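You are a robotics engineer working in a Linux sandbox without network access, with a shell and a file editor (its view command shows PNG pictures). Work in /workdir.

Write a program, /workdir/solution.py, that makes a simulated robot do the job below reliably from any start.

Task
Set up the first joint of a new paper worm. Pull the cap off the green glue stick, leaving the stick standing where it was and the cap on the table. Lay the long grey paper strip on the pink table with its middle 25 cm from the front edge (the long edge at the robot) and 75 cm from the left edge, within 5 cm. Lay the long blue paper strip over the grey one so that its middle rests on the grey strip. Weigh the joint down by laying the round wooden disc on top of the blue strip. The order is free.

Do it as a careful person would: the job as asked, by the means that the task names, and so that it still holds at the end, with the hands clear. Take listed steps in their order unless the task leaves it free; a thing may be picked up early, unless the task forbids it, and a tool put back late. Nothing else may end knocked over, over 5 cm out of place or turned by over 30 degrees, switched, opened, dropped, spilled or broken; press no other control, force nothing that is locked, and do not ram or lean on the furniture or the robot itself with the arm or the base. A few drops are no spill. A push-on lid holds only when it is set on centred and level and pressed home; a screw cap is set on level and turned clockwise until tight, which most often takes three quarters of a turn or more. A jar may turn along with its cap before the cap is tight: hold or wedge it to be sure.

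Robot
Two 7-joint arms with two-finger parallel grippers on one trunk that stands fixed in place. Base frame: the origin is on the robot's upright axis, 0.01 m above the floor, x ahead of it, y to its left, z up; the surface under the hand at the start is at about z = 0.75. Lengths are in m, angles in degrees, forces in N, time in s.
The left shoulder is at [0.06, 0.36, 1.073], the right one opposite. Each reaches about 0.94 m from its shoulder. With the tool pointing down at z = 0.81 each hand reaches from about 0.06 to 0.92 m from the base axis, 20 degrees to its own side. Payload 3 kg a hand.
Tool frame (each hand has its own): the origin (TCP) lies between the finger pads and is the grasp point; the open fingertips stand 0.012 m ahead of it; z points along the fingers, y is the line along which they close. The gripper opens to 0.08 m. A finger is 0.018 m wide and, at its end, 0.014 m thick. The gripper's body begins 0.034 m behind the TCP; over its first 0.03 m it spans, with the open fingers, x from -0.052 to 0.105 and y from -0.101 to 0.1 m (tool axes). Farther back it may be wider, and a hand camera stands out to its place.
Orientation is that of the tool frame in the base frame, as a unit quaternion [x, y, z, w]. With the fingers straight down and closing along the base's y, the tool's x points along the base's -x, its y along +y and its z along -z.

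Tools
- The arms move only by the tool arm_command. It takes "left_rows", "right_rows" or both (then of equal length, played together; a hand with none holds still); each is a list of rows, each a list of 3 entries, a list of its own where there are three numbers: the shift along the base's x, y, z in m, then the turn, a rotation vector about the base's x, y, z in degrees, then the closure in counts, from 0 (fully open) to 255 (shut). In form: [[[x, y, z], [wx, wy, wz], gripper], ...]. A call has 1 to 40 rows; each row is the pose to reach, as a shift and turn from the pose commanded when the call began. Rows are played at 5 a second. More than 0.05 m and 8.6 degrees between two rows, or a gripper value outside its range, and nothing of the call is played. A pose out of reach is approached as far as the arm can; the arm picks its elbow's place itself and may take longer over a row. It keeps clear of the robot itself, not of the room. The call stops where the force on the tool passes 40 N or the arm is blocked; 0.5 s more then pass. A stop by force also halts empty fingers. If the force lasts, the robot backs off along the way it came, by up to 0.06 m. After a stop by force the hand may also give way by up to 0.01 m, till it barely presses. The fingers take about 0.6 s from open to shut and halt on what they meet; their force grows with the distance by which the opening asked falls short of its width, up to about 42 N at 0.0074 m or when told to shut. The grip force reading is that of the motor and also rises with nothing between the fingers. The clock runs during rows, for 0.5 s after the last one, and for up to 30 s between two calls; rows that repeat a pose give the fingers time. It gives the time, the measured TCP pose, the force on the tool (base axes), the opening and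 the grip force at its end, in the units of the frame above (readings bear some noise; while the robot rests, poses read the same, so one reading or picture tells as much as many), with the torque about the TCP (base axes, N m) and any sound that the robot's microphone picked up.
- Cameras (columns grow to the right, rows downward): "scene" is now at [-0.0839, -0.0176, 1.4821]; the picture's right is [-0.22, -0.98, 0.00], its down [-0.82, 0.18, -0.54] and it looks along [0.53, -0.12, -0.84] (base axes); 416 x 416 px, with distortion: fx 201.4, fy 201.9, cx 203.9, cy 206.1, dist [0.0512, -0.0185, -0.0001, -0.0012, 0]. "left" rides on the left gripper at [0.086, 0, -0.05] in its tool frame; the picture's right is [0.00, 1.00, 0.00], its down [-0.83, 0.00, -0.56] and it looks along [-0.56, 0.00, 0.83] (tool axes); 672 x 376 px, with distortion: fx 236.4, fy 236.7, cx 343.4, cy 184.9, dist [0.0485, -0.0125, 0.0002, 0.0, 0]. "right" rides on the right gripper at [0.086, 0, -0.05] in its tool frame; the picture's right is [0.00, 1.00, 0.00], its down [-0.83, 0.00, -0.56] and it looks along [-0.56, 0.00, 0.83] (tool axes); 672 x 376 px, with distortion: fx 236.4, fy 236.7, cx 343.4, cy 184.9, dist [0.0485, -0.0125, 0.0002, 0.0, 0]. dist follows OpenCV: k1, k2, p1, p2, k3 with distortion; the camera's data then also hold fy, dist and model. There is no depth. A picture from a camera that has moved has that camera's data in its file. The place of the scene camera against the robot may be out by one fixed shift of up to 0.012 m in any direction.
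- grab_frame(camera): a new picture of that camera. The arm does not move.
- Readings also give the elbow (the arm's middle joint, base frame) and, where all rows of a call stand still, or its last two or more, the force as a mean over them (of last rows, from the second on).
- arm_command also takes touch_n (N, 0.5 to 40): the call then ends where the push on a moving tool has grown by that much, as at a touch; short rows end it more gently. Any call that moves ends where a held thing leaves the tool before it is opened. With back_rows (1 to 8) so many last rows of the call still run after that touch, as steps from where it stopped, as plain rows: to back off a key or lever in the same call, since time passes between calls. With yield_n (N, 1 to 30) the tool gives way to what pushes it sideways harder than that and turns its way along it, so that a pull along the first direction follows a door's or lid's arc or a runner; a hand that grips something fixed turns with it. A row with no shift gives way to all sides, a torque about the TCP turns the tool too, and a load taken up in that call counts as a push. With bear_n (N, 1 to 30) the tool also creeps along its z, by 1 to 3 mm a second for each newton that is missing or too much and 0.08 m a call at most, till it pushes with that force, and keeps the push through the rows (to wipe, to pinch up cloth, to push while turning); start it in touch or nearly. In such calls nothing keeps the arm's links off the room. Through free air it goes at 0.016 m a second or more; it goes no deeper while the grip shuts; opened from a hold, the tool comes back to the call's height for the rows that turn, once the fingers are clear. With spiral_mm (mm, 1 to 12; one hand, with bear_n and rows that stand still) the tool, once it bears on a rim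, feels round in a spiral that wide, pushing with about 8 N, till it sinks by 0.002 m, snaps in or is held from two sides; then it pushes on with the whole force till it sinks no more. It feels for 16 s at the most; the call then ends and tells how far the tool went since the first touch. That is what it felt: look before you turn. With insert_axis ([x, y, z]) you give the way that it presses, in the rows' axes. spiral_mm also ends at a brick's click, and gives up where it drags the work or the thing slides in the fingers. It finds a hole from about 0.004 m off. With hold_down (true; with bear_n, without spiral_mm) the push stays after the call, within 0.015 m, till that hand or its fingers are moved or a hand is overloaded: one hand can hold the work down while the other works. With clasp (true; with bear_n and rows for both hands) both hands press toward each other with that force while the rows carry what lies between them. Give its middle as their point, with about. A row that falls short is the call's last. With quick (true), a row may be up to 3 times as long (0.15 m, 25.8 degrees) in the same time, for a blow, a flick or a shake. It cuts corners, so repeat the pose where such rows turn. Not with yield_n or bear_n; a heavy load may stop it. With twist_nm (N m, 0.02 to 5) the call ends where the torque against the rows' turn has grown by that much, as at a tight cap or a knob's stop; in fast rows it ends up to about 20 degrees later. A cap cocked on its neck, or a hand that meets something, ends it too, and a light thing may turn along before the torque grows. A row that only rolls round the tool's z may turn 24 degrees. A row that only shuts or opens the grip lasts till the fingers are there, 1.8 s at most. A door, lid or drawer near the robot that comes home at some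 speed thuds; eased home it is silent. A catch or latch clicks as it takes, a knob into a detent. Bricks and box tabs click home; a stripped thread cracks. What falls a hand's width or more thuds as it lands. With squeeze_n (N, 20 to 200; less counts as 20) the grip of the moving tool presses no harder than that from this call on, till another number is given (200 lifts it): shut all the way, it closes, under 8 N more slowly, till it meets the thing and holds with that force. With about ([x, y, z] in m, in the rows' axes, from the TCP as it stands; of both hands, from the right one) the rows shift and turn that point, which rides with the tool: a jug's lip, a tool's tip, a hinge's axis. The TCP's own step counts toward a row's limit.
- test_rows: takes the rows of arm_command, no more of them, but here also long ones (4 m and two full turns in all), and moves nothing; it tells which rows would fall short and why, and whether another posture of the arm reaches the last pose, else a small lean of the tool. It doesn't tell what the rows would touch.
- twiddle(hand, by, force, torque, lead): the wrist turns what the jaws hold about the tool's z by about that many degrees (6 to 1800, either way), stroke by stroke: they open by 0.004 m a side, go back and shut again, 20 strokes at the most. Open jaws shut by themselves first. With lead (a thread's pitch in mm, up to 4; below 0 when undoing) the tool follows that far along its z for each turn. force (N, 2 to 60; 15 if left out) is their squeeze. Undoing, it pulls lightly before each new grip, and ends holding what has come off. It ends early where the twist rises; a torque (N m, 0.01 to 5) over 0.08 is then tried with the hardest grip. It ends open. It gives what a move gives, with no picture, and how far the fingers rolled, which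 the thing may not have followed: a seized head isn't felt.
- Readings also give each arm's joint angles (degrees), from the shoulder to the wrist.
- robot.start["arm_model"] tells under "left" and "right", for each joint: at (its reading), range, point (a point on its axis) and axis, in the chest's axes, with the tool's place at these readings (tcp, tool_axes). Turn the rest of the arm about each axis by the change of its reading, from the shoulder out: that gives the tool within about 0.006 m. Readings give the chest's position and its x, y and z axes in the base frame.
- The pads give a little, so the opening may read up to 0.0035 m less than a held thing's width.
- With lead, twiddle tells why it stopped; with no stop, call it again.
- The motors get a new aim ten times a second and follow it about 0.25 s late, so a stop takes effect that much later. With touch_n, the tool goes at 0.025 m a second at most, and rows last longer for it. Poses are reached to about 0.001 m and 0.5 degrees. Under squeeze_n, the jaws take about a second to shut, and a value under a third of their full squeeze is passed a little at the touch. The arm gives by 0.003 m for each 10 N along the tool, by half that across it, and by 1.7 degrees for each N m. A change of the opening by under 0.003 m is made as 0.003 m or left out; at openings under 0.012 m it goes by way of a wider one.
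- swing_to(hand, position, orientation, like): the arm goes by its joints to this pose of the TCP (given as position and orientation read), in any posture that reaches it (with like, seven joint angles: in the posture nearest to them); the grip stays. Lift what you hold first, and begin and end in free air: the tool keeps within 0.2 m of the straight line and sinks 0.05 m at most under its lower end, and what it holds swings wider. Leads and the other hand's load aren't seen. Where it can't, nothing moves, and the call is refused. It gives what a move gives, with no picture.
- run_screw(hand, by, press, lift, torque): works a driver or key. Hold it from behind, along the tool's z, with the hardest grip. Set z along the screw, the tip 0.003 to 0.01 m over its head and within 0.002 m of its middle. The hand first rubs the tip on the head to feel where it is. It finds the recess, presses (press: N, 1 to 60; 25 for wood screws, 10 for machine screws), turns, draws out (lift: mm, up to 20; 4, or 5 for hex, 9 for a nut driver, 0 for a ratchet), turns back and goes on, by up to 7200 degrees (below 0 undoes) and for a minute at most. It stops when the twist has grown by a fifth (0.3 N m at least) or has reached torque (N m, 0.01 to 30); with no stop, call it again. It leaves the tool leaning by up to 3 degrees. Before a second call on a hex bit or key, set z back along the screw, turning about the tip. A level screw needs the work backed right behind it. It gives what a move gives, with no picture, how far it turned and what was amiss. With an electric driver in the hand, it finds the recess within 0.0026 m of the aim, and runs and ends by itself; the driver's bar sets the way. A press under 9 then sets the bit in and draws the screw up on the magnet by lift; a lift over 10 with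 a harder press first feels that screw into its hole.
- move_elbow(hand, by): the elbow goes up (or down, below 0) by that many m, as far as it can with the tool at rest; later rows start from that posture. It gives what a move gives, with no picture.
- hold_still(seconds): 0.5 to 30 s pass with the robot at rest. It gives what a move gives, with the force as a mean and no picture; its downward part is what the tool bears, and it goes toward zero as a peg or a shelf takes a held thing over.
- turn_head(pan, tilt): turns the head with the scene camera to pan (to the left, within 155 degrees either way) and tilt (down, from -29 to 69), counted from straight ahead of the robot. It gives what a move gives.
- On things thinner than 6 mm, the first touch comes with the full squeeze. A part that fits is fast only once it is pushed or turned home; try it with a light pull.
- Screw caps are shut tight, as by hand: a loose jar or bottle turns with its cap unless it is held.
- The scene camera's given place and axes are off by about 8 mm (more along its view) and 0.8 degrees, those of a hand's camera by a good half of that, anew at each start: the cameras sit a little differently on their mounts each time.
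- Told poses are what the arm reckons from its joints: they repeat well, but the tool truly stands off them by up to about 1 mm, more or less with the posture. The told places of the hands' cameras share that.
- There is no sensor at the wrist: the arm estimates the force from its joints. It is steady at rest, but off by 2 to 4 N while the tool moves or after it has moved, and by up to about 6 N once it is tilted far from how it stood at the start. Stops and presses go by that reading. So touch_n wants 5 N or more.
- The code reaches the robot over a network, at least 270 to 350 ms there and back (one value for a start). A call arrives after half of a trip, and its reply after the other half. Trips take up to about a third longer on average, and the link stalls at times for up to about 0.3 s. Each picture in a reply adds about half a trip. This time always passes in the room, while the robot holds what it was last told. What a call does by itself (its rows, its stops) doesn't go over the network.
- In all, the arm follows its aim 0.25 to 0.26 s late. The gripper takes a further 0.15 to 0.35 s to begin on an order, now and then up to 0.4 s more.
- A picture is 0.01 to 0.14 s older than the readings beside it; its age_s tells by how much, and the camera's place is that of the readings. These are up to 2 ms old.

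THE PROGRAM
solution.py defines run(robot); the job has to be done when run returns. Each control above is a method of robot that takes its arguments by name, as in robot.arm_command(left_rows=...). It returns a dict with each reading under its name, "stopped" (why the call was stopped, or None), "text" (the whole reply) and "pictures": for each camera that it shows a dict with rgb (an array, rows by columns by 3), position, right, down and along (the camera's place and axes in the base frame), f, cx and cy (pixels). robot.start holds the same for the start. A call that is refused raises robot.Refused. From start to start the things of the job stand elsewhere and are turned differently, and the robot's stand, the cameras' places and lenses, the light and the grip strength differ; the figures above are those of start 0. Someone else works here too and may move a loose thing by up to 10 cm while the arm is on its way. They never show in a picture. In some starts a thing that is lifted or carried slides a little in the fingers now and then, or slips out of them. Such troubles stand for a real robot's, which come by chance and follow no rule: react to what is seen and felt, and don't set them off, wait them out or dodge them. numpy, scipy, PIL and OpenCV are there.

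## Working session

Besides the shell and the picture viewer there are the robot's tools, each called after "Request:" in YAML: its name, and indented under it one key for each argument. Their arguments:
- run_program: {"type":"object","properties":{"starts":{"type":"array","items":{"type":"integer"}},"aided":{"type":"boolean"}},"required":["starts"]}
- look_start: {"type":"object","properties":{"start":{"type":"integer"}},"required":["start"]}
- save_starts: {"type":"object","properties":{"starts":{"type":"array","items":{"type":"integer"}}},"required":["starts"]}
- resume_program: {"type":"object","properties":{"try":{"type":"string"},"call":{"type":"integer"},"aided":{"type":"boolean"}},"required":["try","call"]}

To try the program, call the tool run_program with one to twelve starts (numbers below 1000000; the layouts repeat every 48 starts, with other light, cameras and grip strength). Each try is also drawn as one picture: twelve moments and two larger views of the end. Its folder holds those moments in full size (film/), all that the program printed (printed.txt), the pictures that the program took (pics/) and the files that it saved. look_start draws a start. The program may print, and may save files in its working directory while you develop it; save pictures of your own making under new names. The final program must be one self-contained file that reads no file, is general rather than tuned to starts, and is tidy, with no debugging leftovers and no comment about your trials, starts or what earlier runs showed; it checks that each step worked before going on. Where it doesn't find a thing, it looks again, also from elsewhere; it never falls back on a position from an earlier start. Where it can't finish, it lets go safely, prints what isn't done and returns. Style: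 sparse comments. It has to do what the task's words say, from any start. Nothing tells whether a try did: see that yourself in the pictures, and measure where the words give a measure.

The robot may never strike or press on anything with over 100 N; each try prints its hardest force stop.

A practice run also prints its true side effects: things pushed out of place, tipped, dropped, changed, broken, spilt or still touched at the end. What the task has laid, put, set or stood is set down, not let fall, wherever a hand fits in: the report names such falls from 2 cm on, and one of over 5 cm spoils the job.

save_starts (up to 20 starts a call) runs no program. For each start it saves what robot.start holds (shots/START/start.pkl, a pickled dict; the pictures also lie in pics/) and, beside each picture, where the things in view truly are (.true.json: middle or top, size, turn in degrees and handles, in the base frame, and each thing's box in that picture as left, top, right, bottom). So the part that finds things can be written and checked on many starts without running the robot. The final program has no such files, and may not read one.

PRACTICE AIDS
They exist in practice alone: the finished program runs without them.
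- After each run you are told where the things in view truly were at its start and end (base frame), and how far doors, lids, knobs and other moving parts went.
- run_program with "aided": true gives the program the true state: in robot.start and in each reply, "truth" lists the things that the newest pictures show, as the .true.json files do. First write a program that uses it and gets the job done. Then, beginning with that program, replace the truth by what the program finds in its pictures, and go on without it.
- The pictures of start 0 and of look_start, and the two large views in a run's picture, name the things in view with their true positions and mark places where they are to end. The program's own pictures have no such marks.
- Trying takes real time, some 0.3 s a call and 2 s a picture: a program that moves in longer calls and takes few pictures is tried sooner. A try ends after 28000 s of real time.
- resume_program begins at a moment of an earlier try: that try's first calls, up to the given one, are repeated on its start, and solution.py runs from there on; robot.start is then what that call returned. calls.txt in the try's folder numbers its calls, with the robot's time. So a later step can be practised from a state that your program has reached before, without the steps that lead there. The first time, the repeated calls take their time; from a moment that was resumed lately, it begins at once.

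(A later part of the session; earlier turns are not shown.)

```bash
cd /workdir; mkdir -p dev v; cat > dev/sheet.py <<'E'
import pickle,sys,cv2,numpy as np
def P(s): return pickle.load(open(f'/workdir/shots/{s}/start.pkl','rb'))
if __name__=='__main__':
    rows=[]
    for s in sys.argv[2:]:
        d=P(s)['pictures']
        a=cv2.resize(d['scene']['rgb'][60:300],None,fx=376/240,fy=376/240,interpolation=cv2.INTER_CUBIC)
        rows.append(np.hstack([a,d['left']['rgb'][::-1,::-1],d['right']['rgb'][::-1,::-1]]))
    cv2.imwrite(sys.argv[1],np.vstack(rows)[...,::-1])
E
python3 dev/sheet.py v/a.png 0 1 2 3; python3 dev/sheet.py v/b.png 4 5 6 7
cat > dev/tr.py <<'E'
import json,pickle,numpy as np
def truth(s):
    out=[]
    for c in ['scene','left','right']:
        for t in json.load(open(f'/workdir/shots/{s}/pics/000_{c}.true.json'))['things']:
            t.pop('box',None)
            if t not in out: out.append(t)
    return out
if __name__=='__main__':
  for s in range(32):
    T=truth(s);d=pickle.load(open(f'/workdir/shots/{s}/start.pkl','rb'))
    print('==',s,d['left_position'],d['right_position'],d['head pan, tilt'])
    for t in T:
        if t['name']=='paper strip':
            c=np.array(t['own_corners']);L=[np.linalg.norm(c[i]-c[(i+1)%4]) for i in range(4)]
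            i=int(np.argmax(L));v=c[i]-c[(i+1)%4]
            print('  strip',t['centre'],np.round(L,3),round(np.degrees(np.arctan2(v[1],v[0]))%180),c[:,2],t['top_z'])
        elif t['name'] in('glue stick','glue cap','wooden disc'): print('  ',t['name'],t['centre'],t['size'],t['foot_top_z'])
        elif 'table' in t['name']: print('  ',t)
    print('   other',[(t['name'],t['centre'][:2]) for t in T if t['name'] not in('paper strip','glue stick','glue cap','wooden disc','glue stick knob') and 'centre' in t])
E
python3 dev/tr.py
```

```text
== 0 [0.6116, 0.1549, 1.0881] [0.5561, -0.3247, 1.0721] [-12.4, 57.1]
   glue stick [0.71, -0.187, 0.793] [0.022, 0.022, 0.061] [0.763, 0.824]
  strip [0.84, 0.257, 0.751] [0.296 0.03  0.295 0.029] 158 [0.751 0.754 0.754 0.751] 0.754
   {'name': 'pink craft table', 'top': [0.763, 0.13, 0.75], 'size': [1.46, 0.86], 'yaw': -94.0}
  strip [0.77, -0.016, 0.751] [0.297 0.026 0.299 0.025] 43 [0.751 0.751 0.751 0.751] 0.751
   wooden disc [0.364, -0.236, 0.753] [0.06, 0.06, 0.006] [0.75, 0.756]
   glue cap [0.71, -0.187, 0.824] [0.024, 0.023, 0.023] [0.813, 0.836]
   other [('paper slip', [0.621, -0.381]), ('paper circle', [0.64, -0.262]), ('mixing dish', [0.756, -0.39]), ('paint brush', [0.828, -0.299]), ('paint brush', [0.836, -0.262]), ('jar cap', [0.842, -0.062]), ('jar cap', [0.87, -0.039])]
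== 1 [0.6755, 0.1218, 1.1202] [0.4921, -0.3087, 1.0795] [-19.5, 46.3]
   glue stick [0.661, -0.274, 0.809] [0.022, 0.022, 0.061] [0.779, 0.84]
  strip [0.795, 0.169, 0.767] [0.296 0.03  0.295 0.029] 158 [0.767 0.77  0.77  0.767] 0.77
   {'name': 'pink craft table', 'top': [0.717, 0.043, 0.766], 'size': [1.46, 0.86], 'yaw': -95.0}
  strip [0.722, -0.104, 0.767] [0.298 0.026 0.298 0.025] 42 [0.767 0.767 0.767 0.767] 0.767
   wooden disc [0.305, -0.159, 0.769] [0.06, 0.06, 0.006] [0.766, 0.772]
   glue cap [0.661, -0.274, 0.84] [0.024, 0.023, 0.023] [0.829, 0.852]
   other [('paper circle', [0.589, -0.348]), ('paper slip', [0.569, -0.467]), ('mixing dish', [0.704, -0.478]), ('jar cap', [0.822, -0.128]), ('paint brush', [0.786, -0.35]), ('jar cap', [0.8, -0.181]), ('paint brush', [0.778, -0.388]), ('jar cap', [0.794, -0.151]), ('paint jar', [0.822, -0.128])]
== 2 [0.6629, 0.2115, 1.0901] [0.5239, -0.3123, 1.0597] [-14.4, 50.5]
   glue stick [0.687, -0.185, 0.802] [0.022, 0.022, 0.061] [0.771, 0.832]
  strip [0.742, 0.275, 0.76] [0.296 0.031 0.295 0.03 ] 168 [0.76  0.763 0.762 0.76 ] 0.763
   {'name': 'pink craft table', 'top': [0.687, 0.137, 0.759], 'size': [1.46, 0.86], 'yaw': -85.0}
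  strip [0.718, -0.006, 0.759] [0.298 0.026 0.298 0.025] 53 [0.76 0.76 0.76 0.76] 0.76
   wooden disc [0.318, -0.334, 0.762] [0.06, 0.06, 0.006] [0.759, 0.765]
   glue cap [0.687, -0.185, 0.833] [0.024, 0.023, 0.023] [0.821, 0.844]
   other [('paper circle', [0.63, -0.27]), ('paper slip', [0.631, -0.391]), ('mixing dish', [0.766, -0.378]), ('jar cap', [0.821, -0.013]), ('jar cap', [0.797, -0.04]), ('paint jar', [0.821, -0.013]), ('jar cap', [0.849, -0.023]), ('jar cap', [0.828, -0.044]), ('paint jar', [0.797, -0.04])]
== 3 [0.5334, 0.216, 1.0358] [0.5073, -0.3156, 1.0906] [6.8, 54.3]
   glue stick [0.666, -0.211, 0.807] [0.022, 0.022, 0.061] [0.777, 0.838]
  strip [0.726, 0.248, 0.765] [0.296 0.029 0.295 0.029] 167 [0.765 0.768 0.767 0.765] 0.768
   {'name': 'pink craft table', 'top': [0.669, 0.111, 0.764], 'size': [1.46, 0.86], 'yaw': -85.0}
  strip [0.698, -0.033, 0.765] [0.298 0.026 0.299 0.025] 52 [0.765 0.765 0.765 0.765] 0.765
   wooden disc [0.387, -0.208, 0.767] [0.06, 0.06, 0.006] [0.764, 0.77]
   glue cap [0.666, -0.211, 0.838] [0.024, 0.023, 0.023] [0.827, 0.85]
   other [('paper circle', [0.608, -0.296]), ('paper slip', [0.608, -0.416]), ('pen cap', [0.516, 0.454]), ("peg's sprung half", [0.609, 0.491]), ('clothes peg', [0.606, 0.497]), ('felt pen', [0.503, 0.507]), ('mixing dish', [0.742, -0.405]), ('jar cap', [0.801, -0.041]), ('paint brush', [0.802, -0.266])]
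== 4 [0.5907, 0.1844, 1.0884] [0.4309, -0.3122, 1.0298] [-18.6, 45.0]
   glue stick [0.646, -0.262, 0.81] [0.022, 0.022, 0.061] [0.779, 0.84]
  strip [0.761, 0.187, 0.768] [0.296 0.03  0.296 0.028] 160 [0.768 0.771 0.77  0.768] 0.771
   {'name': 'pink craft table', 'top': [0.688, 0.057, 0.767], 'size': [1.46, 0.86], 'yaw': -92.0}
  strip [0.7, -0.089, 0.768] [0.298 0.025 0.298 0.025] 45 [0.768 0.768 0.768 0.768] 0.768
   wooden disc [0.562, -0.247, 0.77] [0.06, 0.06, 0.006] [0.767, 0.773]
   glue cap [0.646, -0.262, 0.841] [0.024, 0.023, 0.023] [0.829, 0.852]
   other [('paper circle', [0.578, -0.339]), ('paper slip', [0.564, -0.459]), ('pen cap', [0.577, 0.417]), ('mixing dish', [0.699, -0.464]), ("peg's sprung half", [0.674, 0.442]), ('clothes peg', [0.672, 0.448]), ('felt pen', [0.571, 0.47]), ('paint brush', [0.775, -0.332]), ('paint brush', [0.768, -0.37])]
== 5 [0.5914, 0.1796, 1.0516] [0.5754, -0.2448, 1.0859] [-21.8, 58.2]
   glue stick [0.636, -0.25, 0.804] [0.022, 0.022, 0.061] [0.773, 0.834]
  strip [0.744, 0.2, 0.762] [0.296 0.029 0.296 0.029] 161 [0.762 0.765 0.764 0.762] 0.765
   {'name': 'pink craft table', 'top': [0.673, 0.069, 0.761], 'size': [1.46, 0.86], 'yaw': -91.0}
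  strip [0.687, -0.076, 0.761] [0.298 0.025 0.298 0.025] 46 [0.762 0.762 0.762 0.762] 0.762
   wooden disc [0.252, -0.001, 0.764] [0.06, 0.06, 0.006] [0.761, 0.767]
   glue cap [0.636, -0.25, 0.835] [0.024, 0.023, 0.023] [0.823, 0.846]
   other [('paper circle', [0.569, -0.328]), ('jar cap', [0.77, -0.149]), ('jar cap', [0.762, -0.119]), ('paint jar', [0.77, -0.149]), ('pen cap', [0.558, 0.428]), ('jar cap', [0.792, -0.127]), ('paint brush', [0.765, -0.319]), ('paint jar', [0.762, -0.119]), ('paper slip', [0.556, -0.448])]
== 6 [0.6247, 0.1281, 1.1016] [0.5362, -0.3845, 1.031] [6.3, 44.0]
   glue stick [0.616, -0.249, 0.811] [0.022, 0.022, 0.061] [0.78, 0.841]
  strip [0.704, 0.205, 0.769] [0.296 0.03  0.296 0.029] 164 [0.769 0.772 0.771 0.768] 0.772
   {'name': 'pink craft table', 'top': [0.639, 0.071, 0.768], 'size': [1.46, 0.86], 'yaw': -89.0}
  strip [0.66, -0.074, 0.768] [0.298 0.026 0.298 0.025] 49 [0.769 0.768 0.768 0.769] 0.769
   wooden disc [0.471, -0.358, 0.771] [0.06, 0.06, 0.006] [0.768, 0.774]
   glue cap [0.616, -0.249, 0.842] [0.024, 0.023, 0.023] [0.83, 0.853]
   other [('paper circle', [0.553, -0.331]), ('paper slip', [0.546, -0.451]), ('mixing dish', [0.681, -0.448]), ('paint brush', [0.745, -0.35]), ('paint brush', [0.749, -0.312]), ('googly eye', [0.807, -0.463]), ('jar cap', [0.762, -0.088]), ('jar cap', [0.746, -0.142]), ('googly eye', [0.812, -0.501])]
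== 7 [0.5914, 0.1995, 1.0554] [0.5631, -0.2311, 1.0247] [-12.8, 50.8]
   glue stick [0.628, -0.164, 0.799] [0.022, 0.022, 0.061] [0.768, 0.829]
  strip [0.708, 0.292, 0.757] [0.296 0.03  0.296 0.029] 165 [0.757 0.76  0.759 0.756] 0.76
   {'name': 'pink craft table', 'top': [0.645, 0.157, 0.756], 'size': [1.46, 0.86], 'yaw': -88.0}
  strip [0.668, 0.012, 0.756] [0.298 0.025 0.299 0.025] 49 [0.757 0.756 0.756 0.757] 0.757
   wooden disc [0.312, -0.154, 0.759] [0.06, 0.06, 0.006] [0.756, 0.762]
   glue cap [0.628, -0.164, 0.83] [0.024, 0.023, 0.023] [0.818, 0.841]
   other [('paper circle', [0.566, -0.246]), ('paper slip', [0.561, -0.367]), ('mixing dish', [0.696, -0.361]), ('paint brush', [0.761, -0.225]), ('paint brush', [0.758, -0.263]), ('jar cap', [0.755, -0.055]), ('jar cap', [0.746, -0.025]), ('paint jar', [0.755, -0.055]), ('paint jar', [0.746, -0.025])]
== 8 [0.6249, 0.2247, 1.0534] [0.5127, -0.3798, 1.0757] [-19.0, 48.7]
   glue stick [0.631, -0.242, 0.799] [0.022, 0.022, 0.061] [0.768, 0.829]
  strip [0.753, 0.204, 0.757] [0.296 0.029 0.296 0.028] 159 [0.757 0.76  0.759 0.756] 0.76
   {'name': 'pink craft table', 'top': [0.678, 0.076, 0.756], 'size': [1.46, 0.86], 'yaw': -93.0}
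  strip [0.688, -0.07, 0.756] [0.297 0.025 0.298 0.025] 44 [0.757 0.756 0.756 0.757] 0.757
   wooden disc [0.31, -0.26, 0.759] [0.06, 0.06, 0.006] [0.756, 0.762]
   glue cap [0.631, -0.242, 0.83] [0.024, 0.023, 0.023] [0.818, 0.841]
   other [('paper slip', [0.545, -0.438]), ('paper circle', [0.562, -0.319]), ('mixing dish', [0.68, -0.445]), ('pen cap', [0.574, 0.437]), ("peg's sprung half", [0.671, 0.461]), ('clothes peg', [0.669, 0.467]), ('paint brush', [0.751, -0.353]), ('felt pen', [0.568, 0.491]), ('paint brush', [0.758, -0.315])]
== 9 [0.6147, 0.3104, 1.0624] [0.5205, -0.2422, 1.0166] [-10.1, 53.9]
   glue stick [0.701, -0.172, 0.804] [0.022, 0.022, 0.061] [0.773, 0.834]
  strip [0.763, 0.287, 0.762] [0.296 0.03  0.295 0.029] 167 [0.762 0.765 0.764 0.761] 0.765
   {'name': 'pink craft table', 'top': [0.705, 0.15, 0.761], 'size': [1.46, 0.86], 'yaw': -85.0}
  strip [0.734, 0.006, 0.761] [0.298 0.025 0.298 0.025] 52 [0.762 0.761 0.761 0.762] 0.762
   wooden disc [0.571, 0.016, 0.764] [0.06, 0.06, 0.006] [0.761, 0.767]
   glue cap [0.701, -0.172, 0.835] [0.024, 0.023, 0.023] [0.823, 0.846]
   other [('paper circle', [0.642, -0.257]), ('paper slip', [0.642, -0.377]), ('pen cap', [0.554, 0.494]), ("peg's sprung half", [0.647, 0.53]), ('clothes peg', [0.645, 0.536]), ('mixing dish', [0.776, -0.366]), ('felt pen', [0.541, 0.547]), ('paint brush', [0.836, -0.227]), ('paint brush', [0.834, -0.265])]
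== 10 [0.6844, 0.1313, 1.0801] [0.4334, -0.2977, 1.0266] [-18.7, 55.2]
   glue stick [0.707, -0.251, 0.808] [0.022, 0.022, 0.061] [0.778, 0.839]
  strip [0.84, 0.192, 0.766] [0.296 0.03  0.296 0.03 ] 158 [0.766 0.769 0.768 0.766] 0.769
   {'name': 'pink craft table', 'top': [0.762, 0.065, 0.765], 'size': [1.46, 0.86], 'yaw': -94.0}
  strip [0.768, -0.081, 0.766] [0.297 0.025 0.299 0.025] 43 [0.766 0.766 0.766 0.766] 0.766
   wooden disc [0.569, -0.16, 0.768] [0.06, 0.06, 0.006] [0.765, 0.771]
   glue cap [0.707, -0.251, 0.839] [0.024, 0.023, 0.023] [0.828, 0.851]
   other [('paper circle', [0.636, -0.326]), ('paper slip', [0.617, -0.445]), ('jar cap', [0.868, -0.105]), ('jar cap', [0.84, -0.127]), ('paint jar', [0.868, -0.105]), ('paint jar', [0.84, -0.127]), ('pen cap', [0.667, 0.429]), ('jar cap', [0.87, -0.137]), ('jar cap', [0.895, -0.12])]
== 11 [0.5049, 0.1664, 1.1014] [0.5543, -0.3972, 1.0626] [-18.3, 41.6]
   glue stick [0.623, -0.26, 0.809] [0.022, 0.022, 0.061] [0.778, 0.839]
  strip [0.766, 0.18, 0.767] [0.296 0.03  0.296 0.03 ] 157 [0.767 0.77  0.769 0.767] 0.77
   {'name': 'pink craft table', 'top': [0.686, 0.055, 0.766], 'size': [1.46, 0.86], 'yaw': -96.0}
  strip [0.688, -0.091, 0.767] [0.298 0.026 0.298 0.025] 42 [0.767 0.767 0.767 0.767] 0.767
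   wooden disc [0.372, -0.083, 0.769] [0.06, 0.06, 0.006] [0.766, 0.772]
   glue cap [0.623, -0.26, 0.84] [0.024, 0.023, 0.023] [0.828, 0.851]
   other [('paper slip', [0.529, -0.451]), ('paper circle', [0.551, -0.333]), ('mixing dish', [0.663, -0.465]), ('paint brush', [0.738, -0.376]), ('paint brush', [0.747, -0.339]), ('googly eye', [0.786, -0.496]), ('googly eye', [0.787, -0.534]), ('small tray', [0.799, -0.509]), ('googly eye', [0.816, -0.483])]
== 12 [0.5182, 0.1393, 1.0389] [0.6125, -0.285, 1.0989] [-14.8, 42.5]
   glue stick [0.708, -0.182, 0.804] [0.022, 0.022, 0.061] [0.773, 0.834]
  strip [0.757, 0.278, 0.762] [0.296 0.029 0.297 0.029] 169 [0.762 0.765 0.764 0.762] 0.765
   {'name': 'pink craft table', 'top': [0.704, 0.14, 0.761], 'size': [1.46, 0.86], 'yaw': -84.0}
  strip [0.737, -0.003, 0.761] [0.297 0.026 0.298 0.025] 54 [0.762 0.762 0.762 0.762] 0.762
   wooden disc [0.52, -0.327, 0.764] [0.06, 0.06, 0.006] [0.761, 0.767]
   glue cap [0.708, -0.182, 0.835] [0.024, 0.023, 0.023] [0.823, 0.846]
   other [('paper circle', [0.652, -0.268]), ('paper slip', [0.656, -0.389]), ('mixing dish', [0.79, -0.374]), ('paint brush', [0.846, -0.233]), ('paint brush', [0.845, -0.271]), ('jar cap', [0.816, -0.035]), ('jar cap', [0.839, -0.008]), ('jar cap', [0.828, -0.064]), ('paint jar', [0.816, -0.035])]
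== 13 [0.6464, 0.2057, 1.0543] [0.4735, -0.2315, 1.096] [-18.1, 42.2]
   glue stick [0.651, -0.235, 0.812] [0.022, 0.022, 0.061] [0.781, 0.842]
  strip [0.768, 0.212, 0.77] [0.296 0.029 0.296 0.029] 160 [0.77  0.773 0.772 0.769] 0.773
   {'name': 'pink craft table', 'top': [0.695, 0.083, 0.769], 'size': [1.46, 0.86], 'yaw': -93.0}
  strip [0.706, -0.063, 0.769] [0.298 0.026 0.298 0.025] 45 [0.77  0.769 0.769 0.77 ] 0.77
   wooden disc [0.504, -0.105, 0.772] [0.06, 0.06, 0.006] [0.769, 0.775]
   glue cap [0.651, -0.235, 0.843] [0.024, 0.023, 0.023] [0.831, 0.854]
   other [('paper circle', [0.582, -0.312]), ('pen cap', [0.587, 0.444]), ("peg's sprung half", [0.684, 0.468]), ('clothes peg', [0.682, 0.474]), ('paper slip', [0.567, -0.432]), ('jar cap', [0.806, -0.084]), ('felt pen', [0.581, 0.497]), ('jar cap', [0.779, -0.107]), ('paint jar', [0.806, -0.084])]
== 14 [0.6237, 0.2922, 1.1054] [0.6051, -0.2834, 1.0868] [9.9, 54.1]
   glue stick [0.703, -0.182, 0.811] [0.022, 0.022, 0.061] [0.78, 0.841]
  strip [0.749, 0.278, 0.769] [0.297 0.03  0.295 0.028] 169 [0.769 0.772 0.771 0.769] 0.772
   {'name': 'pink craft table', 'top': [0.697, 0.139, 0.768], 'size': [1.46, 0.86], 'yaw': -83.0}
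  strip [0.73, -0.003, 0.769] [0.298 0.026 0.298 0.026] 54 [0.769 0.769 0.769 0.769] 0.769
   wooden disc [0.54, -0.086, 0.771] [0.06, 0.06, 0.006] [0.768, 0.774]
   glue cap [0.703, -0.182, 0.842] [0.024, 0.023, 0.023] [0.83, 0.853]
   other [('paper circle', [0.648, -0.269]), ('paper slip', [0.652, -0.389]), ('mixing dish', [0.786, -0.374]), ('pen cap', [0.533, 0.478]), ("peg's sprung half", [0.625, 0.518]), ('paint brush', [0.841, -0.233]), ('paint brush', [0.84, -0.271]), ('clothes peg', [0.622, 0.523]), ('jar cap', [0.822, -0.064])]
== 15 [0.6184, 0.1439, 1.0999] [0.4779, -0.2183, 1.0359] [-14.4, 37.3]
   glue stick [0.673, -0.198, 0.812] [0.022, 0.022, 0.061] [0.781, 0.842]
  strip [0.765, 0.255, 0.77] [0.296 0.029 0.296 0.029] 163 [0.77  0.773 0.772 0.769] 0.773
   {'name': 'pink craft table', 'top': [0.699, 0.122, 0.769], 'size': [1.46, 0.86], 'yaw': -89.0}
  strip [0.718, -0.023, 0.769] [0.297 0.025 0.298 0.025] 48 [0.77  0.769 0.769 0.77 ] 0.77
   wooden disc [0.476, -0.261, 0.772] [0.06, 0.06, 0.006] [0.769, 0.775]
   glue cap [0.673, -0.198, 0.843] [0.024, 0.023, 0.023] [0.831, 0.854]
   other [('paper circle', [0.609, -0.279]), ('paper slip', [0.601, -0.399]), ('jar cap', [0.82, -0.038]), ('jar cap', [0.794, -0.063]), ('mixing dish', [0.736, -0.397]), ('paint jar', [0.82, -0.038]), ('paint jar', [0.794, -0.063]), ('jar cap', [0.803, -0.092]), ('jar cap', [0.824, -0.07])]
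== 16 [0.667, 0.1392, 1.019] [0.449, -0.2493, 1.0841] [4.0, 42.9]
   glue stick [0.671, -0.274, 0.812] [0.022, 0.022, 0.061] [0.781, 0.842]
  strip [0.735, 0.184, 0.77] [0.296 0.03  0.296 0.029] 167 [0.77  0.773 0.772 0.77 ] 0.773
   {'name': 'pink craft table', 'top': [0.677, 0.047, 0.769], 'size': [1.46, 0.86], 'yaw': -86.0}
  strip [0.705, -0.096, 0.769] [0.298 0.026 0.298 0.026] 52 [0.77 0.77 0.77 0.77] 0.77
   wooden disc [0.492, 0.003, 0.772] [0.06, 0.06, 0.006] [0.769, 0.775]
   glue cap [0.671, -0.274, 0.843] [0.024, 0.023, 0.023] [0.831, 0.854]
   other [('jar cap', [0.808, -0.105]), ('jar cap', [0.784, -0.131]), ('paint jar', [0.808, -0.105]), ('paper circle', [0.612, -0.359]), ('jar cap', [0.836, -0.115]), ('paint jar', [0.784, -0.131]), ('pen cap', [0.527, 0.392]), ("peg's sprung half", [0.621, 0.428]), ('jar cap', [0.814, -0.137])]
== 17 [0.6031, 0.2066, 1.0049] [0.5543, -0.3521, 1.0663] [-19.5, 61.1]
   glue stick [0.617, -0.256, 0.795] [0.022, 0.022, 0.061] [0.765, 0.826]
  strip [0.738, 0.191, 0.753] [0.296 0.029 0.296 0.029] 160 [0.753 0.756 0.755 0.753] 0.756
   {'name': 'pink craft table', 'top': [0.663, 0.062, 0.752], 'size': [1.46, 0.86], 'yaw': -93.0}
  strip [0.673, -0.084, 0.753] [0.298 0.025 0.298 0.025] 44 [0.753 0.753 0.753 0.753] 0.753
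   wooden disc [0.328, -0.254, 0.755] [0.06, 0.06, 0.006] [0.752, 0.758]
   glue cap [0.617, -0.256, 0.826] [0.024, 0.023, 0.023] [0.815, 0.838]
   other [('paper circle', [0.548, -0.332]), ('paper slip', [0.532, -0.452]), ('pen cap', [0.558, 0.424]), ('mixing dish', [0.667, -0.458]), ("peg's sprung half", [0.655, 0.447]), ('clothes peg', [0.653, 0.453]), ('paint brush', [0.737, -0.366]), ('paint brush', [0.744, -0.328]), ('felt pen', [0.552, 0.477])]
== 18 [0.4904, 0.2138, 1.0626] [0.4706, -0.224, 1.0131] [-16.6, 55.7]
   glue stick [0.727, -0.189, 0.793] [0.022, 0.022, 0.061] [0.763, 0.824]
  strip [0.866, 0.253, 0.751] [0.296 0.03  0.295 0.029] 157 [0.751 0.754 0.754 0.751] 0.754
   {'name': 'pink craft table', 'top': [0.786, 0.127, 0.75], 'size': [1.46, 0.86], 'yaw': -95.0}
  strip [0.79, -0.019, 0.751] [0.297 0.026 0.298 0.025] 42 [0.751 0.751 0.751 0.751] 0.751
   wooden disc [0.566, -0.262, 0.753] [0.06, 0.06, 0.006] [0.75, 0.756]
   glue cap [0.727, -0.189, 0.824] [0.024, 0.023, 0.023] [0.813, 0.836]
   other [('paper circle', [0.655, -0.262]), ('paper slip', [0.634, -0.381]), ('mixing dish', [0.769, -0.393])]
== 19 [0.5388, 0.1468, 1.0162] [0.6029, -0.3034, 1.0364] [-12.6, 40.5]
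   glue stick [0.696, -0.167, 0.801] [0.022, 0.022, 0.061] [0.77, 0.831]
  strip [0.761, 0.291, 0.759] [0.295 0.03  0.295 0.03 ] 167 [0.759 0.762 0.761 0.759] 0.762
   {'name': 'pink craft table', 'top': [0.703, 0.154, 0.758], 'size': [1.46, 0.86], 'yaw': -86.0}
  strip [0.731, 0.01, 0.758] [0.298 0.026 0.299 0.026] 52 [0.759 0.758 0.758 0.759] 0.759
   wooden disc [0.564, -0.283, 0.761] [0.06, 0.06, 0.006] [0.758, 0.764]
   glue cap [0.696, -0.167, 0.832] [0.024, 0.023, 0.023] [0.82, 0.843]
   other [('paper circle', [0.637, -0.252]), ('paper slip', [0.636, -0.372]), ('mixing dish', [0.77, -0.362]), ('paint brush', [0.829, -0.262]), ('paint brush', [0.831, -0.223]), ('jar cap', [0.809, -0.025]), ('jar cap', [0.833, 0.002]), ('paint jar', [0.809, -0.025]), ('googly eye', [0.897, -0.371])]
== 20 [0.5126, 0.0667, 1.0105] [0.517, -0.2771, 1.0278] [5.7, 47.6]
   glue stick [0.618, -0.257, 0.8] [0.022, 0.022, 0.061] [0.77, 0.831]
  strip [0.713, 0.196, 0.758] [0.296 0.03  0.296 0.029] 163 [0.759 0.762 0.761 0.758] 0.762
   {'name': 'pink craft table', 'top': [0.646, 0.063, 0.757], 'size': [1.46, 0.86], 'yaw': -90.0}
  strip [0.664, -0.082, 0.758] [0.297 0.025 0.298 0.025] 48 [0.758 0.758 0.758 0.758] 0.759
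   wooden disc [0.386, -0.309, 0.76] [0.06, 0.06, 0.006] [0.757, 0.763]
   glue cap [0.618, -0.257, 0.831] [0.024, 0.023, 0.023] [0.82, 0.843]
   other [('paper circle', [0.553, -0.337]), ('paper slip', [0.544, -0.457]), ('jar cap', [0.749, -0.152]), ('mixing dish', [0.679, -0.456]), ('paint brush', [0.749, -0.322]), ('jar cap', [0.74, -0.122]), ('paint jar', [0.749, -0.152]), ('paint brush', [0.744, -0.36]), ('paint jar', [0.74, -0.122])]
== 21 [0.409, 0.0392, 1.0655] [0.5181, -0.3653, 1.0897] [1.5, 62.3]
   glue stick [0.62, -0.295, 0.806] [0.022, 0.022, 0.061] [0.775, 0.836]
  strip [0.751, 0.148, 0.764] [0.296 0.03  0.295 0.029] 158 [0.764 0.767 0.766 0.764] 0.767
   {'name': 'pink craft table', 'top': [0.673, 0.022, 0.763], 'size': [1.46, 0.86], 'yaw': -94.0}
  strip [0.68, -0.125, 0.763] [0.298 0.026 0.299 0.024] 43 [0.764 0.764 0.764 0.764] 0.764
   wooden disc [0.433, -0.367, 0.766] [0.06, 0.06, 0.006] [0.763, 0.769]
   glue cap [0.62, -0.295, 0.837] [0.024, 0.023, 0.023] [0.825, 0.848]
   other [('paper circle', [0.55, -0.371]), ('paper slip', [0.531, -0.49]), ('mixing dish', [0.666, -0.499]), ('paint brush', [0.746, -0.371]), ('paint brush', [0.739, -0.408]), ('jar cap', [0.759, -0.201]), ('jar cap', [0.753, -0.171]), ('paint jar', [0.759, -0.201]), ('jar cap', [0.782, -0.18])]
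== 22 [0.5281, 0.1263, 1.0275] [0.5437, -0.4178, 1.0565] [0.2, 63.1]
   glue stick [0.622, -0.305, 0.8] [0.022, 0.022, 0.061] [0.769, 0.83]
  strip [0.747, 0.14, 0.758] [0.295 0.03  0.296 0.029] 159 [0.758 0.761 0.76  0.757] 0.761
   {'name': 'pink craft table', 'top': [0.671, 0.012, 0.757], 'size': [1.46, 0.86], 'yaw': -93.0}
  strip [0.68, -0.134, 0.757] [0.298 0.025 0.298 0.025] 44 [0.758 0.757 0.757 0.758] 0.758
   wooden disc [0.322, -0.114, 0.76] [0.06, 0.06, 0.006] [0.757, 0.763]
   glue cap [0.622, -0.305, 0.831] [0.024, 0.023, 0.023] [0.819, 0.842]
   other [('paper circle', [0.553, -0.381]), ('paper slip', [0.536, -0.5]), ('mixing dish', [0.67, -0.508]), ('paint brush', [0.742, -0.416]), ('paint brush', [0.749, -0.379]), ('pen cap', [0.569, 0.375]), ('jar cap', [0.76, -0.209]), ("peg's sprung half", [0.666, 0.397]), ('googly eye', [0.795, -0.534])]
== 23 [0.5541, 0.3162, 1.0763] [0.5406, -0.1925, 1.069] [-5.7, 48.3]
   glue stick [0.722, -0.107, 0.796] [0.022, 0.022, 0.061] [0.765, 0.826]
  strip [0.784, 0.351, 0.754] [0.295 0.03  0.296 0.029] 167 [0.754 0.757 0.756 0.754] 0.757
   {'name': 'pink craft table', 'top': [0.727, 0.214, 0.753], 'size': [1.46, 0.86], 'yaw': -85.0}
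  strip [0.756, 0.07, 0.754] [0.298 0.025 0.298 0.026] 52 [0.754 0.754 0.754 0.754] 0.754
   wooden disc [0.409, -0.245, 0.756] [0.06, 0.06, 0.006] [0.753, 0.759]
   glue cap [0.722, -0.107, 0.827] [0.024, 0.023, 0.023] [0.815, 0.838]
   other [('paper circle', [0.664, -0.192]), ('paper slip', [0.663, -0.313]), ('pen cap', [0.576, 0.559]), ('mixing dish', [0.798, -0.302]), ("peg's sprung half", [0.669, 0.595]), ('felt pen', [0.563, 0.611]), ('clothes peg', [0.666, 0.6]), ('paint brush', [0.858, -0.163]), ('paint brush', [0.856, -0.201])]
== 24 [0.5646, 0.1188, 1.0641] [0.4583, -0.2463, 1.0812] [-18.8, 58.2]
   glue stick [0.625, -0.249, 0.8] [0.022, 0.022, 0.061] [0.769, 0.83]
  strip [0.731, 0.201, 0.758] [0.295 0.03  0.296 0.029] 162 [0.758 0.761 0.76  0.757] 0.761
   {'name': 'pink craft table', 'top': [0.66, 0.07, 0.757], 'size': [1.46, 0.86], 'yaw': -91.0}
  strip [0.675, -0.075, 0.757] [0.298 0.026 0.298 0.025] 46 [0.758 0.757 0.757 0.758] 0.758
   wooden disc [0.261, -0.032, 0.76] [0.06, 0.06, 0.006] [0.757, 0.763]
   glue cap [0.625, -0.249, 0.831] [0.024, 0.023, 0.023] [0.819, 0.842]
   other [('paper circle', [0.558, -0.328]), ('paper slip', [0.546, -0.448]), ('jar cap', [0.776, -0.093]), ('jar cap', [0.75, -0.118]), ('paint jar', [0.776, -0.093]), ('paint jar', [0.75, -0.118]), ('jar cap', [0.78, -0.126]), ('jar cap', [0.804, -0.107]), ('jar cap', [0.758, -0.147])]
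== 25 [0.6011, 0.1172, 1.0256] [0.4803, -0.2423, 1.0114] [3.1, 52.5]
   glue stick [0.686, -0.251, 0.803] [0.022, 0.022, 0.061] [0.772, 0.833]
  strip [0.749, 0.208, 0.761] [0.296 0.03  0.296 0.03 ] 167 [0.761 0.764 0.763 0.761] 0.764
   {'name': 'pink craft table', 'top': [0.691, 0.071, 0.76], 'size': [1.46, 0.86], 'yaw': -86.0}
  strip [0.72, -0.073, 0.76] [0.298 0.026 0.298 0.025] 52 [0.761 0.761 0.761 0.761] 0.761
   wooden disc [0.539, -0.183, 0.763] [0.06, 0.06, 0.006] [0.76, 0.766]
   glue cap [0.686, -0.251, 0.834] [0.024, 0.023, 0.023] [0.822, 0.845]
   other [('paper circle', [0.628, -0.336]), ('paper slip', [0.627, -0.456]), ('jar cap', [0.822, -0.081]), ('jar cap', [0.799, -0.108]), ('paint jar', [0.822, -0.081]), ('paint jar', [0.799, -0.108]), ('jar cap', [0.829, -0.113]), ('pen cap', [0.541, 0.415]), ('jar cap', [0.851, -0.092])]
== 26 [0.6059, 0.1013, 1.0553] [0.5111, -0.4119, 1.1127] [0.2, 60.2]
   glue stick [0.625, -0.293, 0.809] [0.022, 0.022, 0.061] [0.778, 0.839]
  strip [0.747, 0.154, 0.767] [0.296 0.03  0.295 0.028] 159 [0.767 0.77  0.769 0.767] 0.77
   {'name': 'pink craft table', 'top': [0.672, 0.025, 0.766], 'size': [1.46, 0.86], 'yaw': -93.0}
  strip [0.682, -0.121, 0.767] [0.298 0.025 0.298 0.025] 44 [0.767 0.767 0.767 0.767] 0.767
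   wooden disc [0.254, -0.134, 0.769] [0.06, 0.06, 0.006] [0.766, 0.772]
   glue cap [0.625, -0.293, 0.84] [0.024, 0.023, 0.023] [0.828, 0.851]
   other [('paper circle', [0.556, -0.369]), ('paper slip', [0.54, -0.489]), ('mixing dish', [0.675, -0.496]), ('jar cap', [0.782, -0.142]), ('jar cap', [0.755, -0.166]), ('pen cap', [0.567, 0.387]), ('paint jar', [0.782, -0.142]), ('paint jar', [0.755, -0.166]), ('jar cap', [0.809, -0.156])]
== 27 [0.6343, 0.1657, 1.0573] [0.5647, -0.3249, 1.0779] [-22.3, 48.2]
   glue stick [0.648, -0.236, 0.801] [0.022, 0.022, 0.061] [0.771, 0.832]
  strip [0.775, 0.209, 0.759] [0.296 0.03  0.296 0.029] 159 [0.759 0.762 0.762 0.759] 0.762
   {'name': 'pink craft table', 'top': [0.699, 0.082, 0.758], 'size': [1.46, 0.86], 'yaw': -94.0}
  strip [0.707, -0.065, 0.759] [0.297 0.025 0.298 0.025] 44 [0.759 0.759 0.759 0.759] 0.759
   wooden disc [0.42, -0.203, 0.761] [0.06, 0.06, 0.006] [0.758, 0.764]
   glue cap [0.648, -0.236, 0.832] [0.024, 0.023, 0.023] [0.821, 0.844]
   other [('paper circle', [0.579, -0.312]), ('paper slip', [0.561, -0.431]), ('mixing dish', [0.696, -0.439]), ('paint brush', [0.775, -0.31]), ('paint brush', [0.768, -0.347]), ('jar cap', [0.807, -0.087]), ('pen cap', [0.598, 0.444]), ('jar cap', [0.786, -0.14]), ('jar cap', [0.78, -0.11])]
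== 28 [0.5277, 0.1471, 1.0072] [0.5599, -0.3013, 1.0381] [-23.3, 42.2]
   glue stick [0.653, -0.318, 0.801] [0.022, 0.022, 0.061] [0.771, 0.832]
  strip [0.795, 0.122, 0.759] [0.296 0.03  0.295 0.029] 157 [0.759 0.762 0.761 0.759] 0.762
   {'name': 'pink craft table', 'top': [0.715, -0.003, 0.758], 'size': [1.46, 0.86], 'yaw': -96.0}
  strip [0.717, -0.149, 0.759] [0.298 0.025 0.298 0.025] 42 [0.759 0.759 0.759 0.759] 0.759
   wooden disc [0.444, -0.035, 0.761] [0.06, 0.06, 0.006] [0.758, 0.764]
   glue cap [0.653, -0.318, 0.832] [0.024, 0.023, 0.023] [0.821, 0.844]
   other [('paper circle', [0.58, -0.392]), ('pen cap', [0.627, 0.363]), ('jar cap', [0.794, -0.228]), ('paper slip', [0.559, -0.51]), ('jar cap', [0.789, -0.197]), ('paint jar', [0.794, -0.228]), ('paint jar', [0.789, -0.197]), ('paint brush', [0.777, -0.397]), ('jar cap', [0.818, -0.208])]
== 29 [0.5577, 0.2051, 1.0905] [0.6003, -0.3367, 1.0823] [-12.4, 55.6]
   glue stick [0.653, -0.204, 0.812] [0.022, 0.022, 0.061] [0.782, 0.843]
  strip [0.745, 0.25, 0.77] [0.296 0.03  0.295 0.029] 163 [0.77  0.773 0.772 0.77 ] 0.773
   {'name': 'pink craft table', 'top': [0.679, 0.117, 0.769], 'size': [1.46, 0.86], 'yaw': -89.0}
  strip [0.698, -0.028, 0.77] [0.298 0.025 0.299 0.025] 48 [0.77 0.77 0.77 0.77] 0.77
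   wooden disc [0.321, -0.179, 0.772] [0.06, 0.06, 0.006] [0.769, 0.775]
   glue cap [0.653, -0.204, 0.843] [0.024, 0.023, 0.023] [0.832, 0.855]
   other [('paper circle', [0.59, -0.285]), ('paper slip', [0.581, -0.405]), ('mixing dish', [0.716, -0.403]), ('paint brush', [0.781, -0.306]), ('paint brush', [0.785, -0.268]), ('googly eye', [0.842, -0.419]), ('jar cap', [0.783, -0.098]), ('pen cap', [0.551, 0.47]), ('googly eye', [0.847, -0.457])]
== 30 [0.5268, 0.1798, 1.1255] [0.4314, -0.2848, 1.1251] [-19.5, 45.0]
   glue stick [0.686, -0.24, 0.811] [0.022, 0.022, 0.061] [0.78, 0.841]
  strip [0.789, 0.211, 0.769] [0.296 0.03  0.296 0.029] 162 [0.769 0.772 0.771 0.769] 0.772
   {'name': 'pink craft table', 'top': [0.719, 0.08, 0.768], 'size': [1.46, 0.86], 'yaw': -91.0}
  strip [0.735, -0.066, 0.769] [0.297 0.025 0.299 0.025] 47 [0.769 0.769 0.769 0.769] 0.769
   wooden disc [0.422, -0.145, 0.771] [0.06, 0.06, 0.006] [0.768, 0.774]
   glue cap [0.686, -0.24, 0.842] [0.024, 0.023, 0.023] [0.83, 0.853]
   other [('paper circle', [0.62, -0.319]), ('paper slip', [0.609, -0.439]), ('pen cap', [0.6, 0.437])]
== 31 [0.5265, 0.2185, 1.1188] [0.6083, -0.3046, 1.0167] [-22.7, 47.3]
   glue stick [0.629, -0.25, 0.809] [0.022, 0.022, 0.061] [0.778, 0.839]
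  strip [0.761, 0.193, 0.767] [0.297 0.03  0.296 0.029] 158 [0.767 0.77  0.769 0.766] 0.77
   {'name': 'pink craft table', 'top': [0.683, 0.067, 0.766], 'size': [1.46, 0.86], 'yaw': -94.0}
  strip [0.69, -0.08, 0.766] [0.299 0.025 0.298 0.025] 43 [0.767 0.766 0.766 0.767] 0.767
   wooden disc [0.437, 0.045, 0.769] [0.06, 0.06, 0.006] [0.766, 0.772]
   glue cap [0.629, -0.25, 0.84] [0.024, 0.023, 0.023] [0.828, 0.851]
   other [('paper circle', [0.558, -0.325]), ('paint brush', [0.754, -0.326]), ('mixing dish', [0.674, -0.454]), ('paint brush', [0.747, -0.363]), ('paper slip', [0.539, -0.444]), ('jar cap', [0.768, -0.156]), ('jar cap', [0.762, -0.126]), ('paint jar', [0.768, -0.156]), ('jar cap', [0.791, -0.136])]
```

View /workdir/v/a.png

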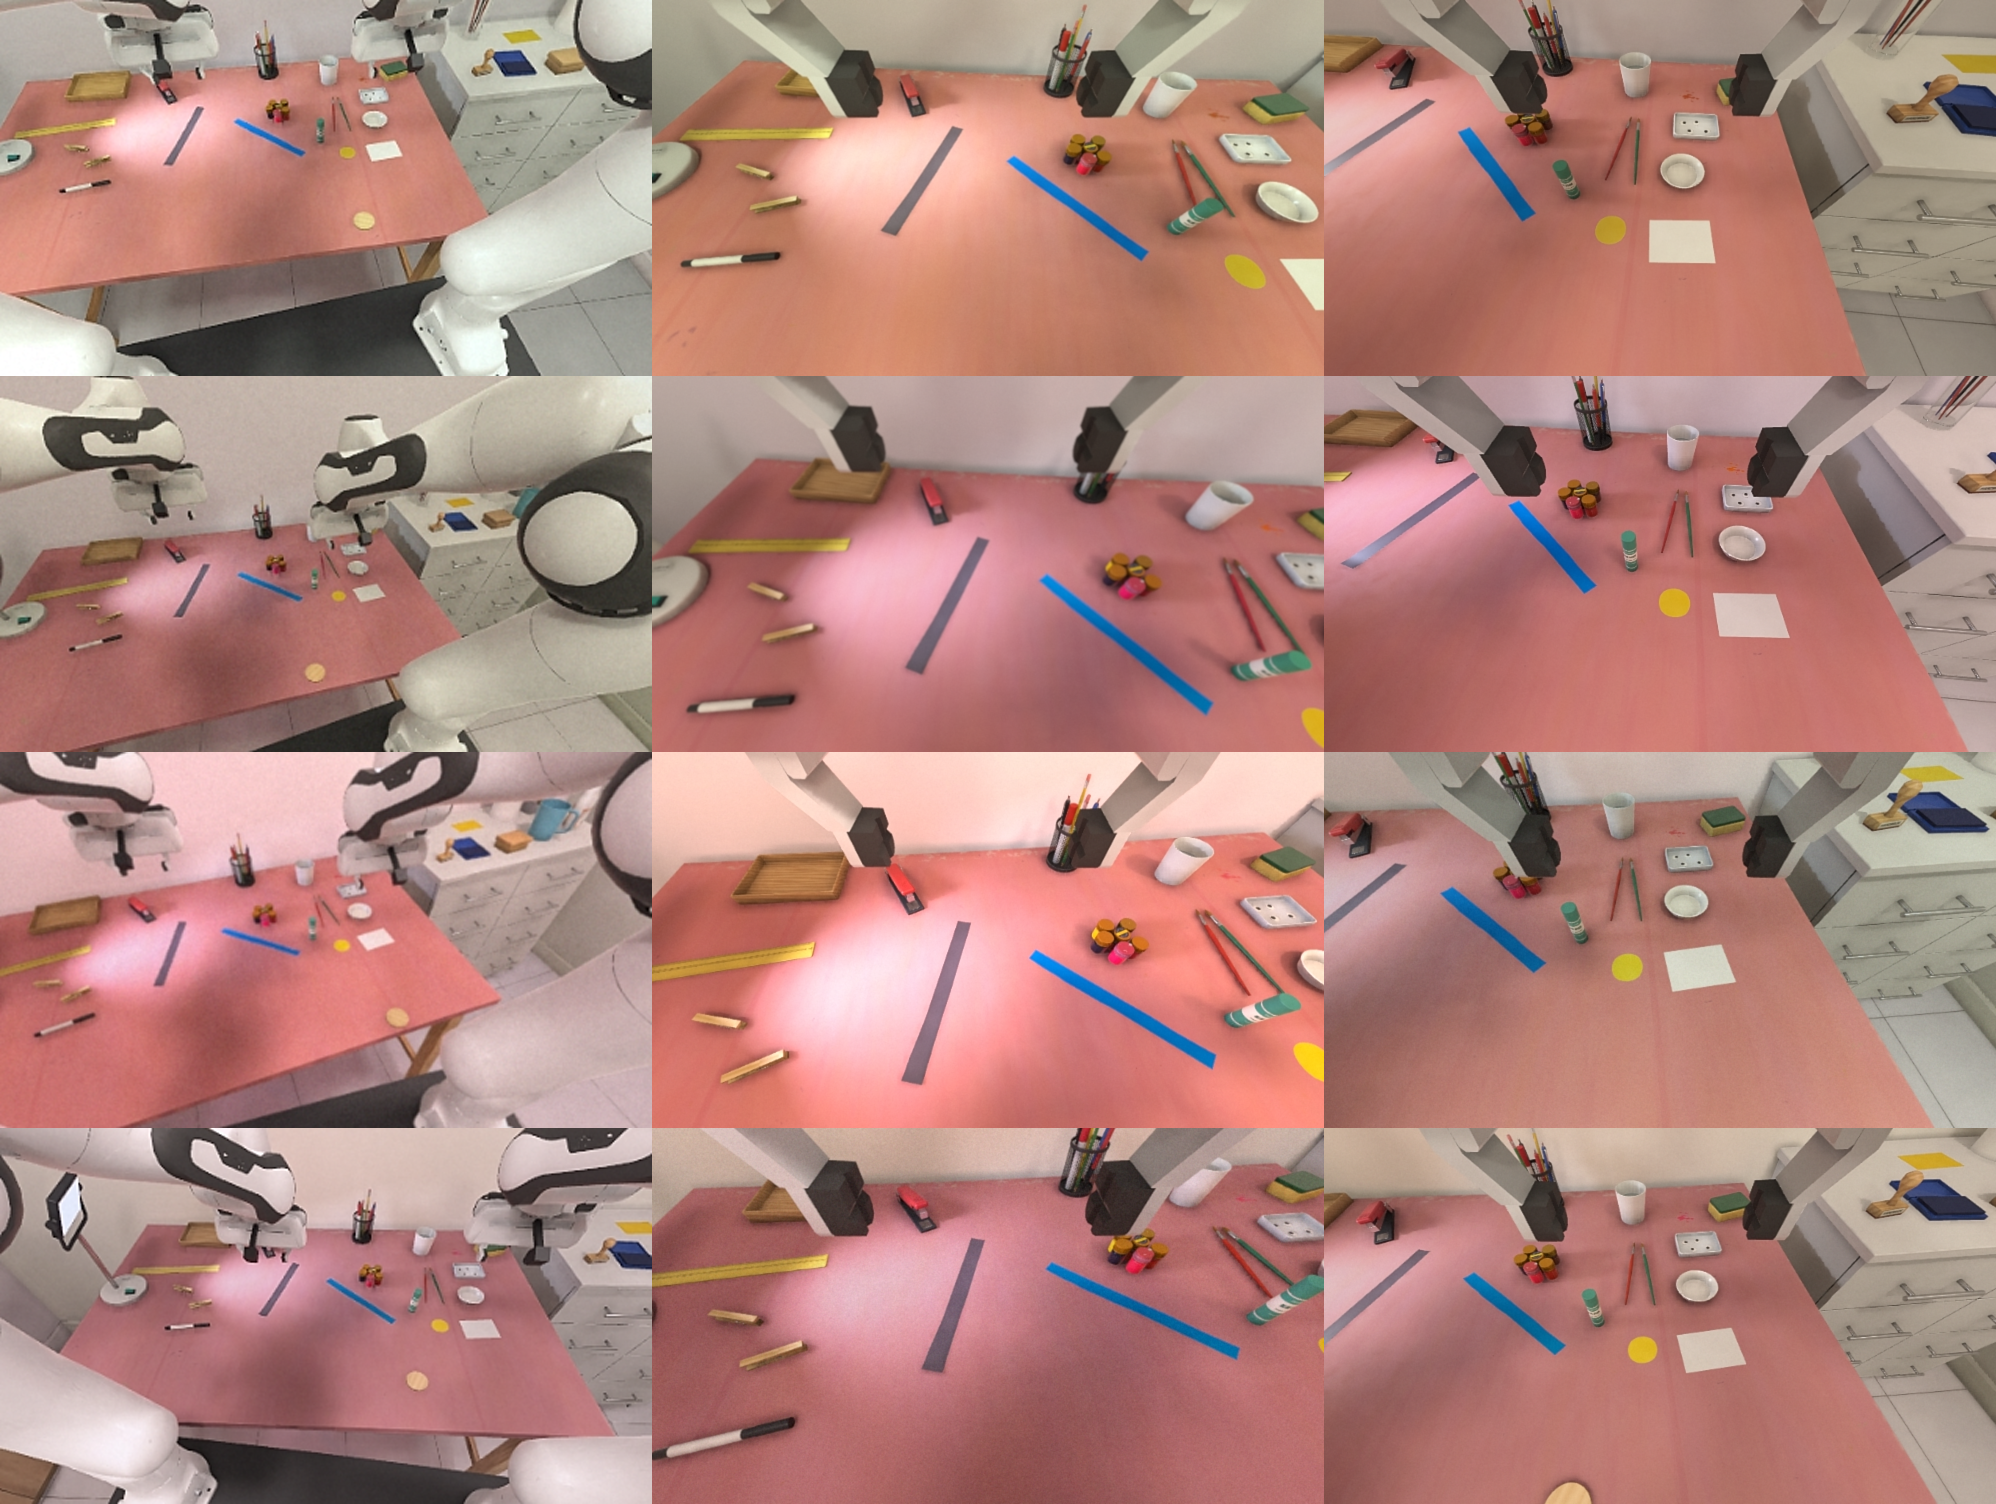

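```bash
cd /workdir; cat > dev/base.py <<'E'
import numpy as np, cv2
from scipy.spatial.transform import Rotation as Rot
np.set_printoptions(precision=4,suppress=True,linewidth=150)
def unit(v): v=np.asarray(v,float); return v/np.linalg.norm(v)
def tool(yaw,pitch=90):
    """camera side (tool x) faces heading yaw when pitch 90; pitch<90: tool z along yaw, camera up"""
    a,p=np.radians([yaw,pitch]); h=np.array([np.cos(a),np.sin(a),0]); u=np.array([0,0,1.])
    z=h*np.cos(p)-u*np.sin(p); x=h*np.sin(p)+u*np.cos(p)
    return np.column_stack([x,np.cross(z,x),z])
class B:
    def __init__(s,robot):
        s.r=robot; s.s=robot.start; s.g={h:int(np.clip(255*(1-s.s[h+'_opening']/0.08),0,255)) for h in('left','right')}; s.T=s.s.get('truth',[])
    def upd(s,o):
        if 'left_position' in o: s.s=o
        if o.get('truth'): s.T=o['truth']
        return o
    def pose(s,h): return np.array(s.s[h+'_position']),Rot.from_quat(s.s[h+'_orientation']).as_matrix()
    def rows(s,h,p,R,g,step,ang,hold):
        p0,R0=s.pose(h); p=p0 if p is None else np.asarray(p,float); R=R0 if R is None else R
        w=Rot.from_matrix(R@R0.T).as_rotvec(degrees=True); d=p-p0
        n=int(max(1,np.ceil(np.linalg.norm(d)/step),np.ceil(np.linalg.norm(w)/ang)))
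        n=min(n,40-hold)
        return [[(d*min(1,k/n)).tolist(),(w*min(1,k/n)).tolist(),g] for k in range(1,n+1+hold)]
    def move(s,h,p=None,R=None,w=None,step=0.04,ang=8,hold=0,**k):
        if w is not None: s.g[h]=int(round(np.clip(255*(1-w/0.08),0,255)))
        o=s.upd(s.r.arm_command(**{h+'_rows':s.rows(h,p,R,s.g[h],step,ang,hold)},**k)); s.say(h,o); return o
    def say(s,h,o):
        print(h,'t',o['time_s'],np.array(o[h+'_position']),'F',o[h+'_contact_force'],'op',o[h+'_opening'],o[h+'_grasp_force'],'stop',o['stopped'],list(o.get('pictures',{})))
    def swing(s,h,p,R,**k):
        o=s.upd(s.r.swing_to(hand=h,position=list(map(float,p)),orientation=Rot.from_matrix(R).as_quat().tolist(),**k)); s.say(h,o); print(o[h+'_joint angles']); return o
    def pic(s,c): return s.upd(s.r.grab_frame(camera=c))['pictures'][c]
    def get(s,n): return [t for t in s.T if t['name']==n]
    def strips(s):
        out={}
        for t in s.get('paper strip'):
            c=np.array(t['own_corners']);L=[np.linalg.norm(c[i]-c[(i+1)%4]) for i in range(4)]
            i=int(np.argmax(L));v=c[i]-c[(i+1)%4]
            out['grey' if sum(sorted(L)[:2])>0.055 else 'blue']=(np.array(t['centre']),np.degrees(np.arctan2(v[1],v[0]))%180,t)
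        return out
E
cat > dev/e1.py <<'E'
def run(robot):
    b=B(robot); zt=b.get('pink craft table')[0]['top'][2]
    S=b.strips(); c,a,_=S['blue']; u=np.array([np.cos(np.radians(a)),np.sin(np.radians(a)),0])
    b.move('left',[0.45,0.35,1.05])
    R=tool(a+90)
    b.move('right',[c[0],c[1],zt+0.16],R)
    o=b.move('right',[c[0],c[1],zt+0.03],R); print(o['text'])
    b.pic('right')
    o=b.move('right',[c[0],c[1],zt],R,step=0.003,touch_n=5); print(o['text'])
    p=b.pose('right')[0]
    o=b.move('right',p+[-0.15,0,0],R,step=0.01,bear_n=5); print(o['text'])
    b.pic('right'); print(b.strips().get('blue'))
    b.move('left',[0.42,0.25,zt+0.15],tool(-50,35))
    for w in (0.07,0.06,0.04,0.02):
        o=b.move('right',w=w,hold=4,bear_n=5)
        b.pic('right'); print(b.strips().get('blue'))
    b.pic('left')
    o=b.move('right',w=0.08,hold=4,bear_n=5)
    b.move('right',b.pose('right')[0]+[0,0,0.1])
    b.pic('right'); print(b.strips().get('blue'))
    b.pic('left')
E
cat dev/base.py dev/e1.py > solution.py
```

```text
(no output)
```

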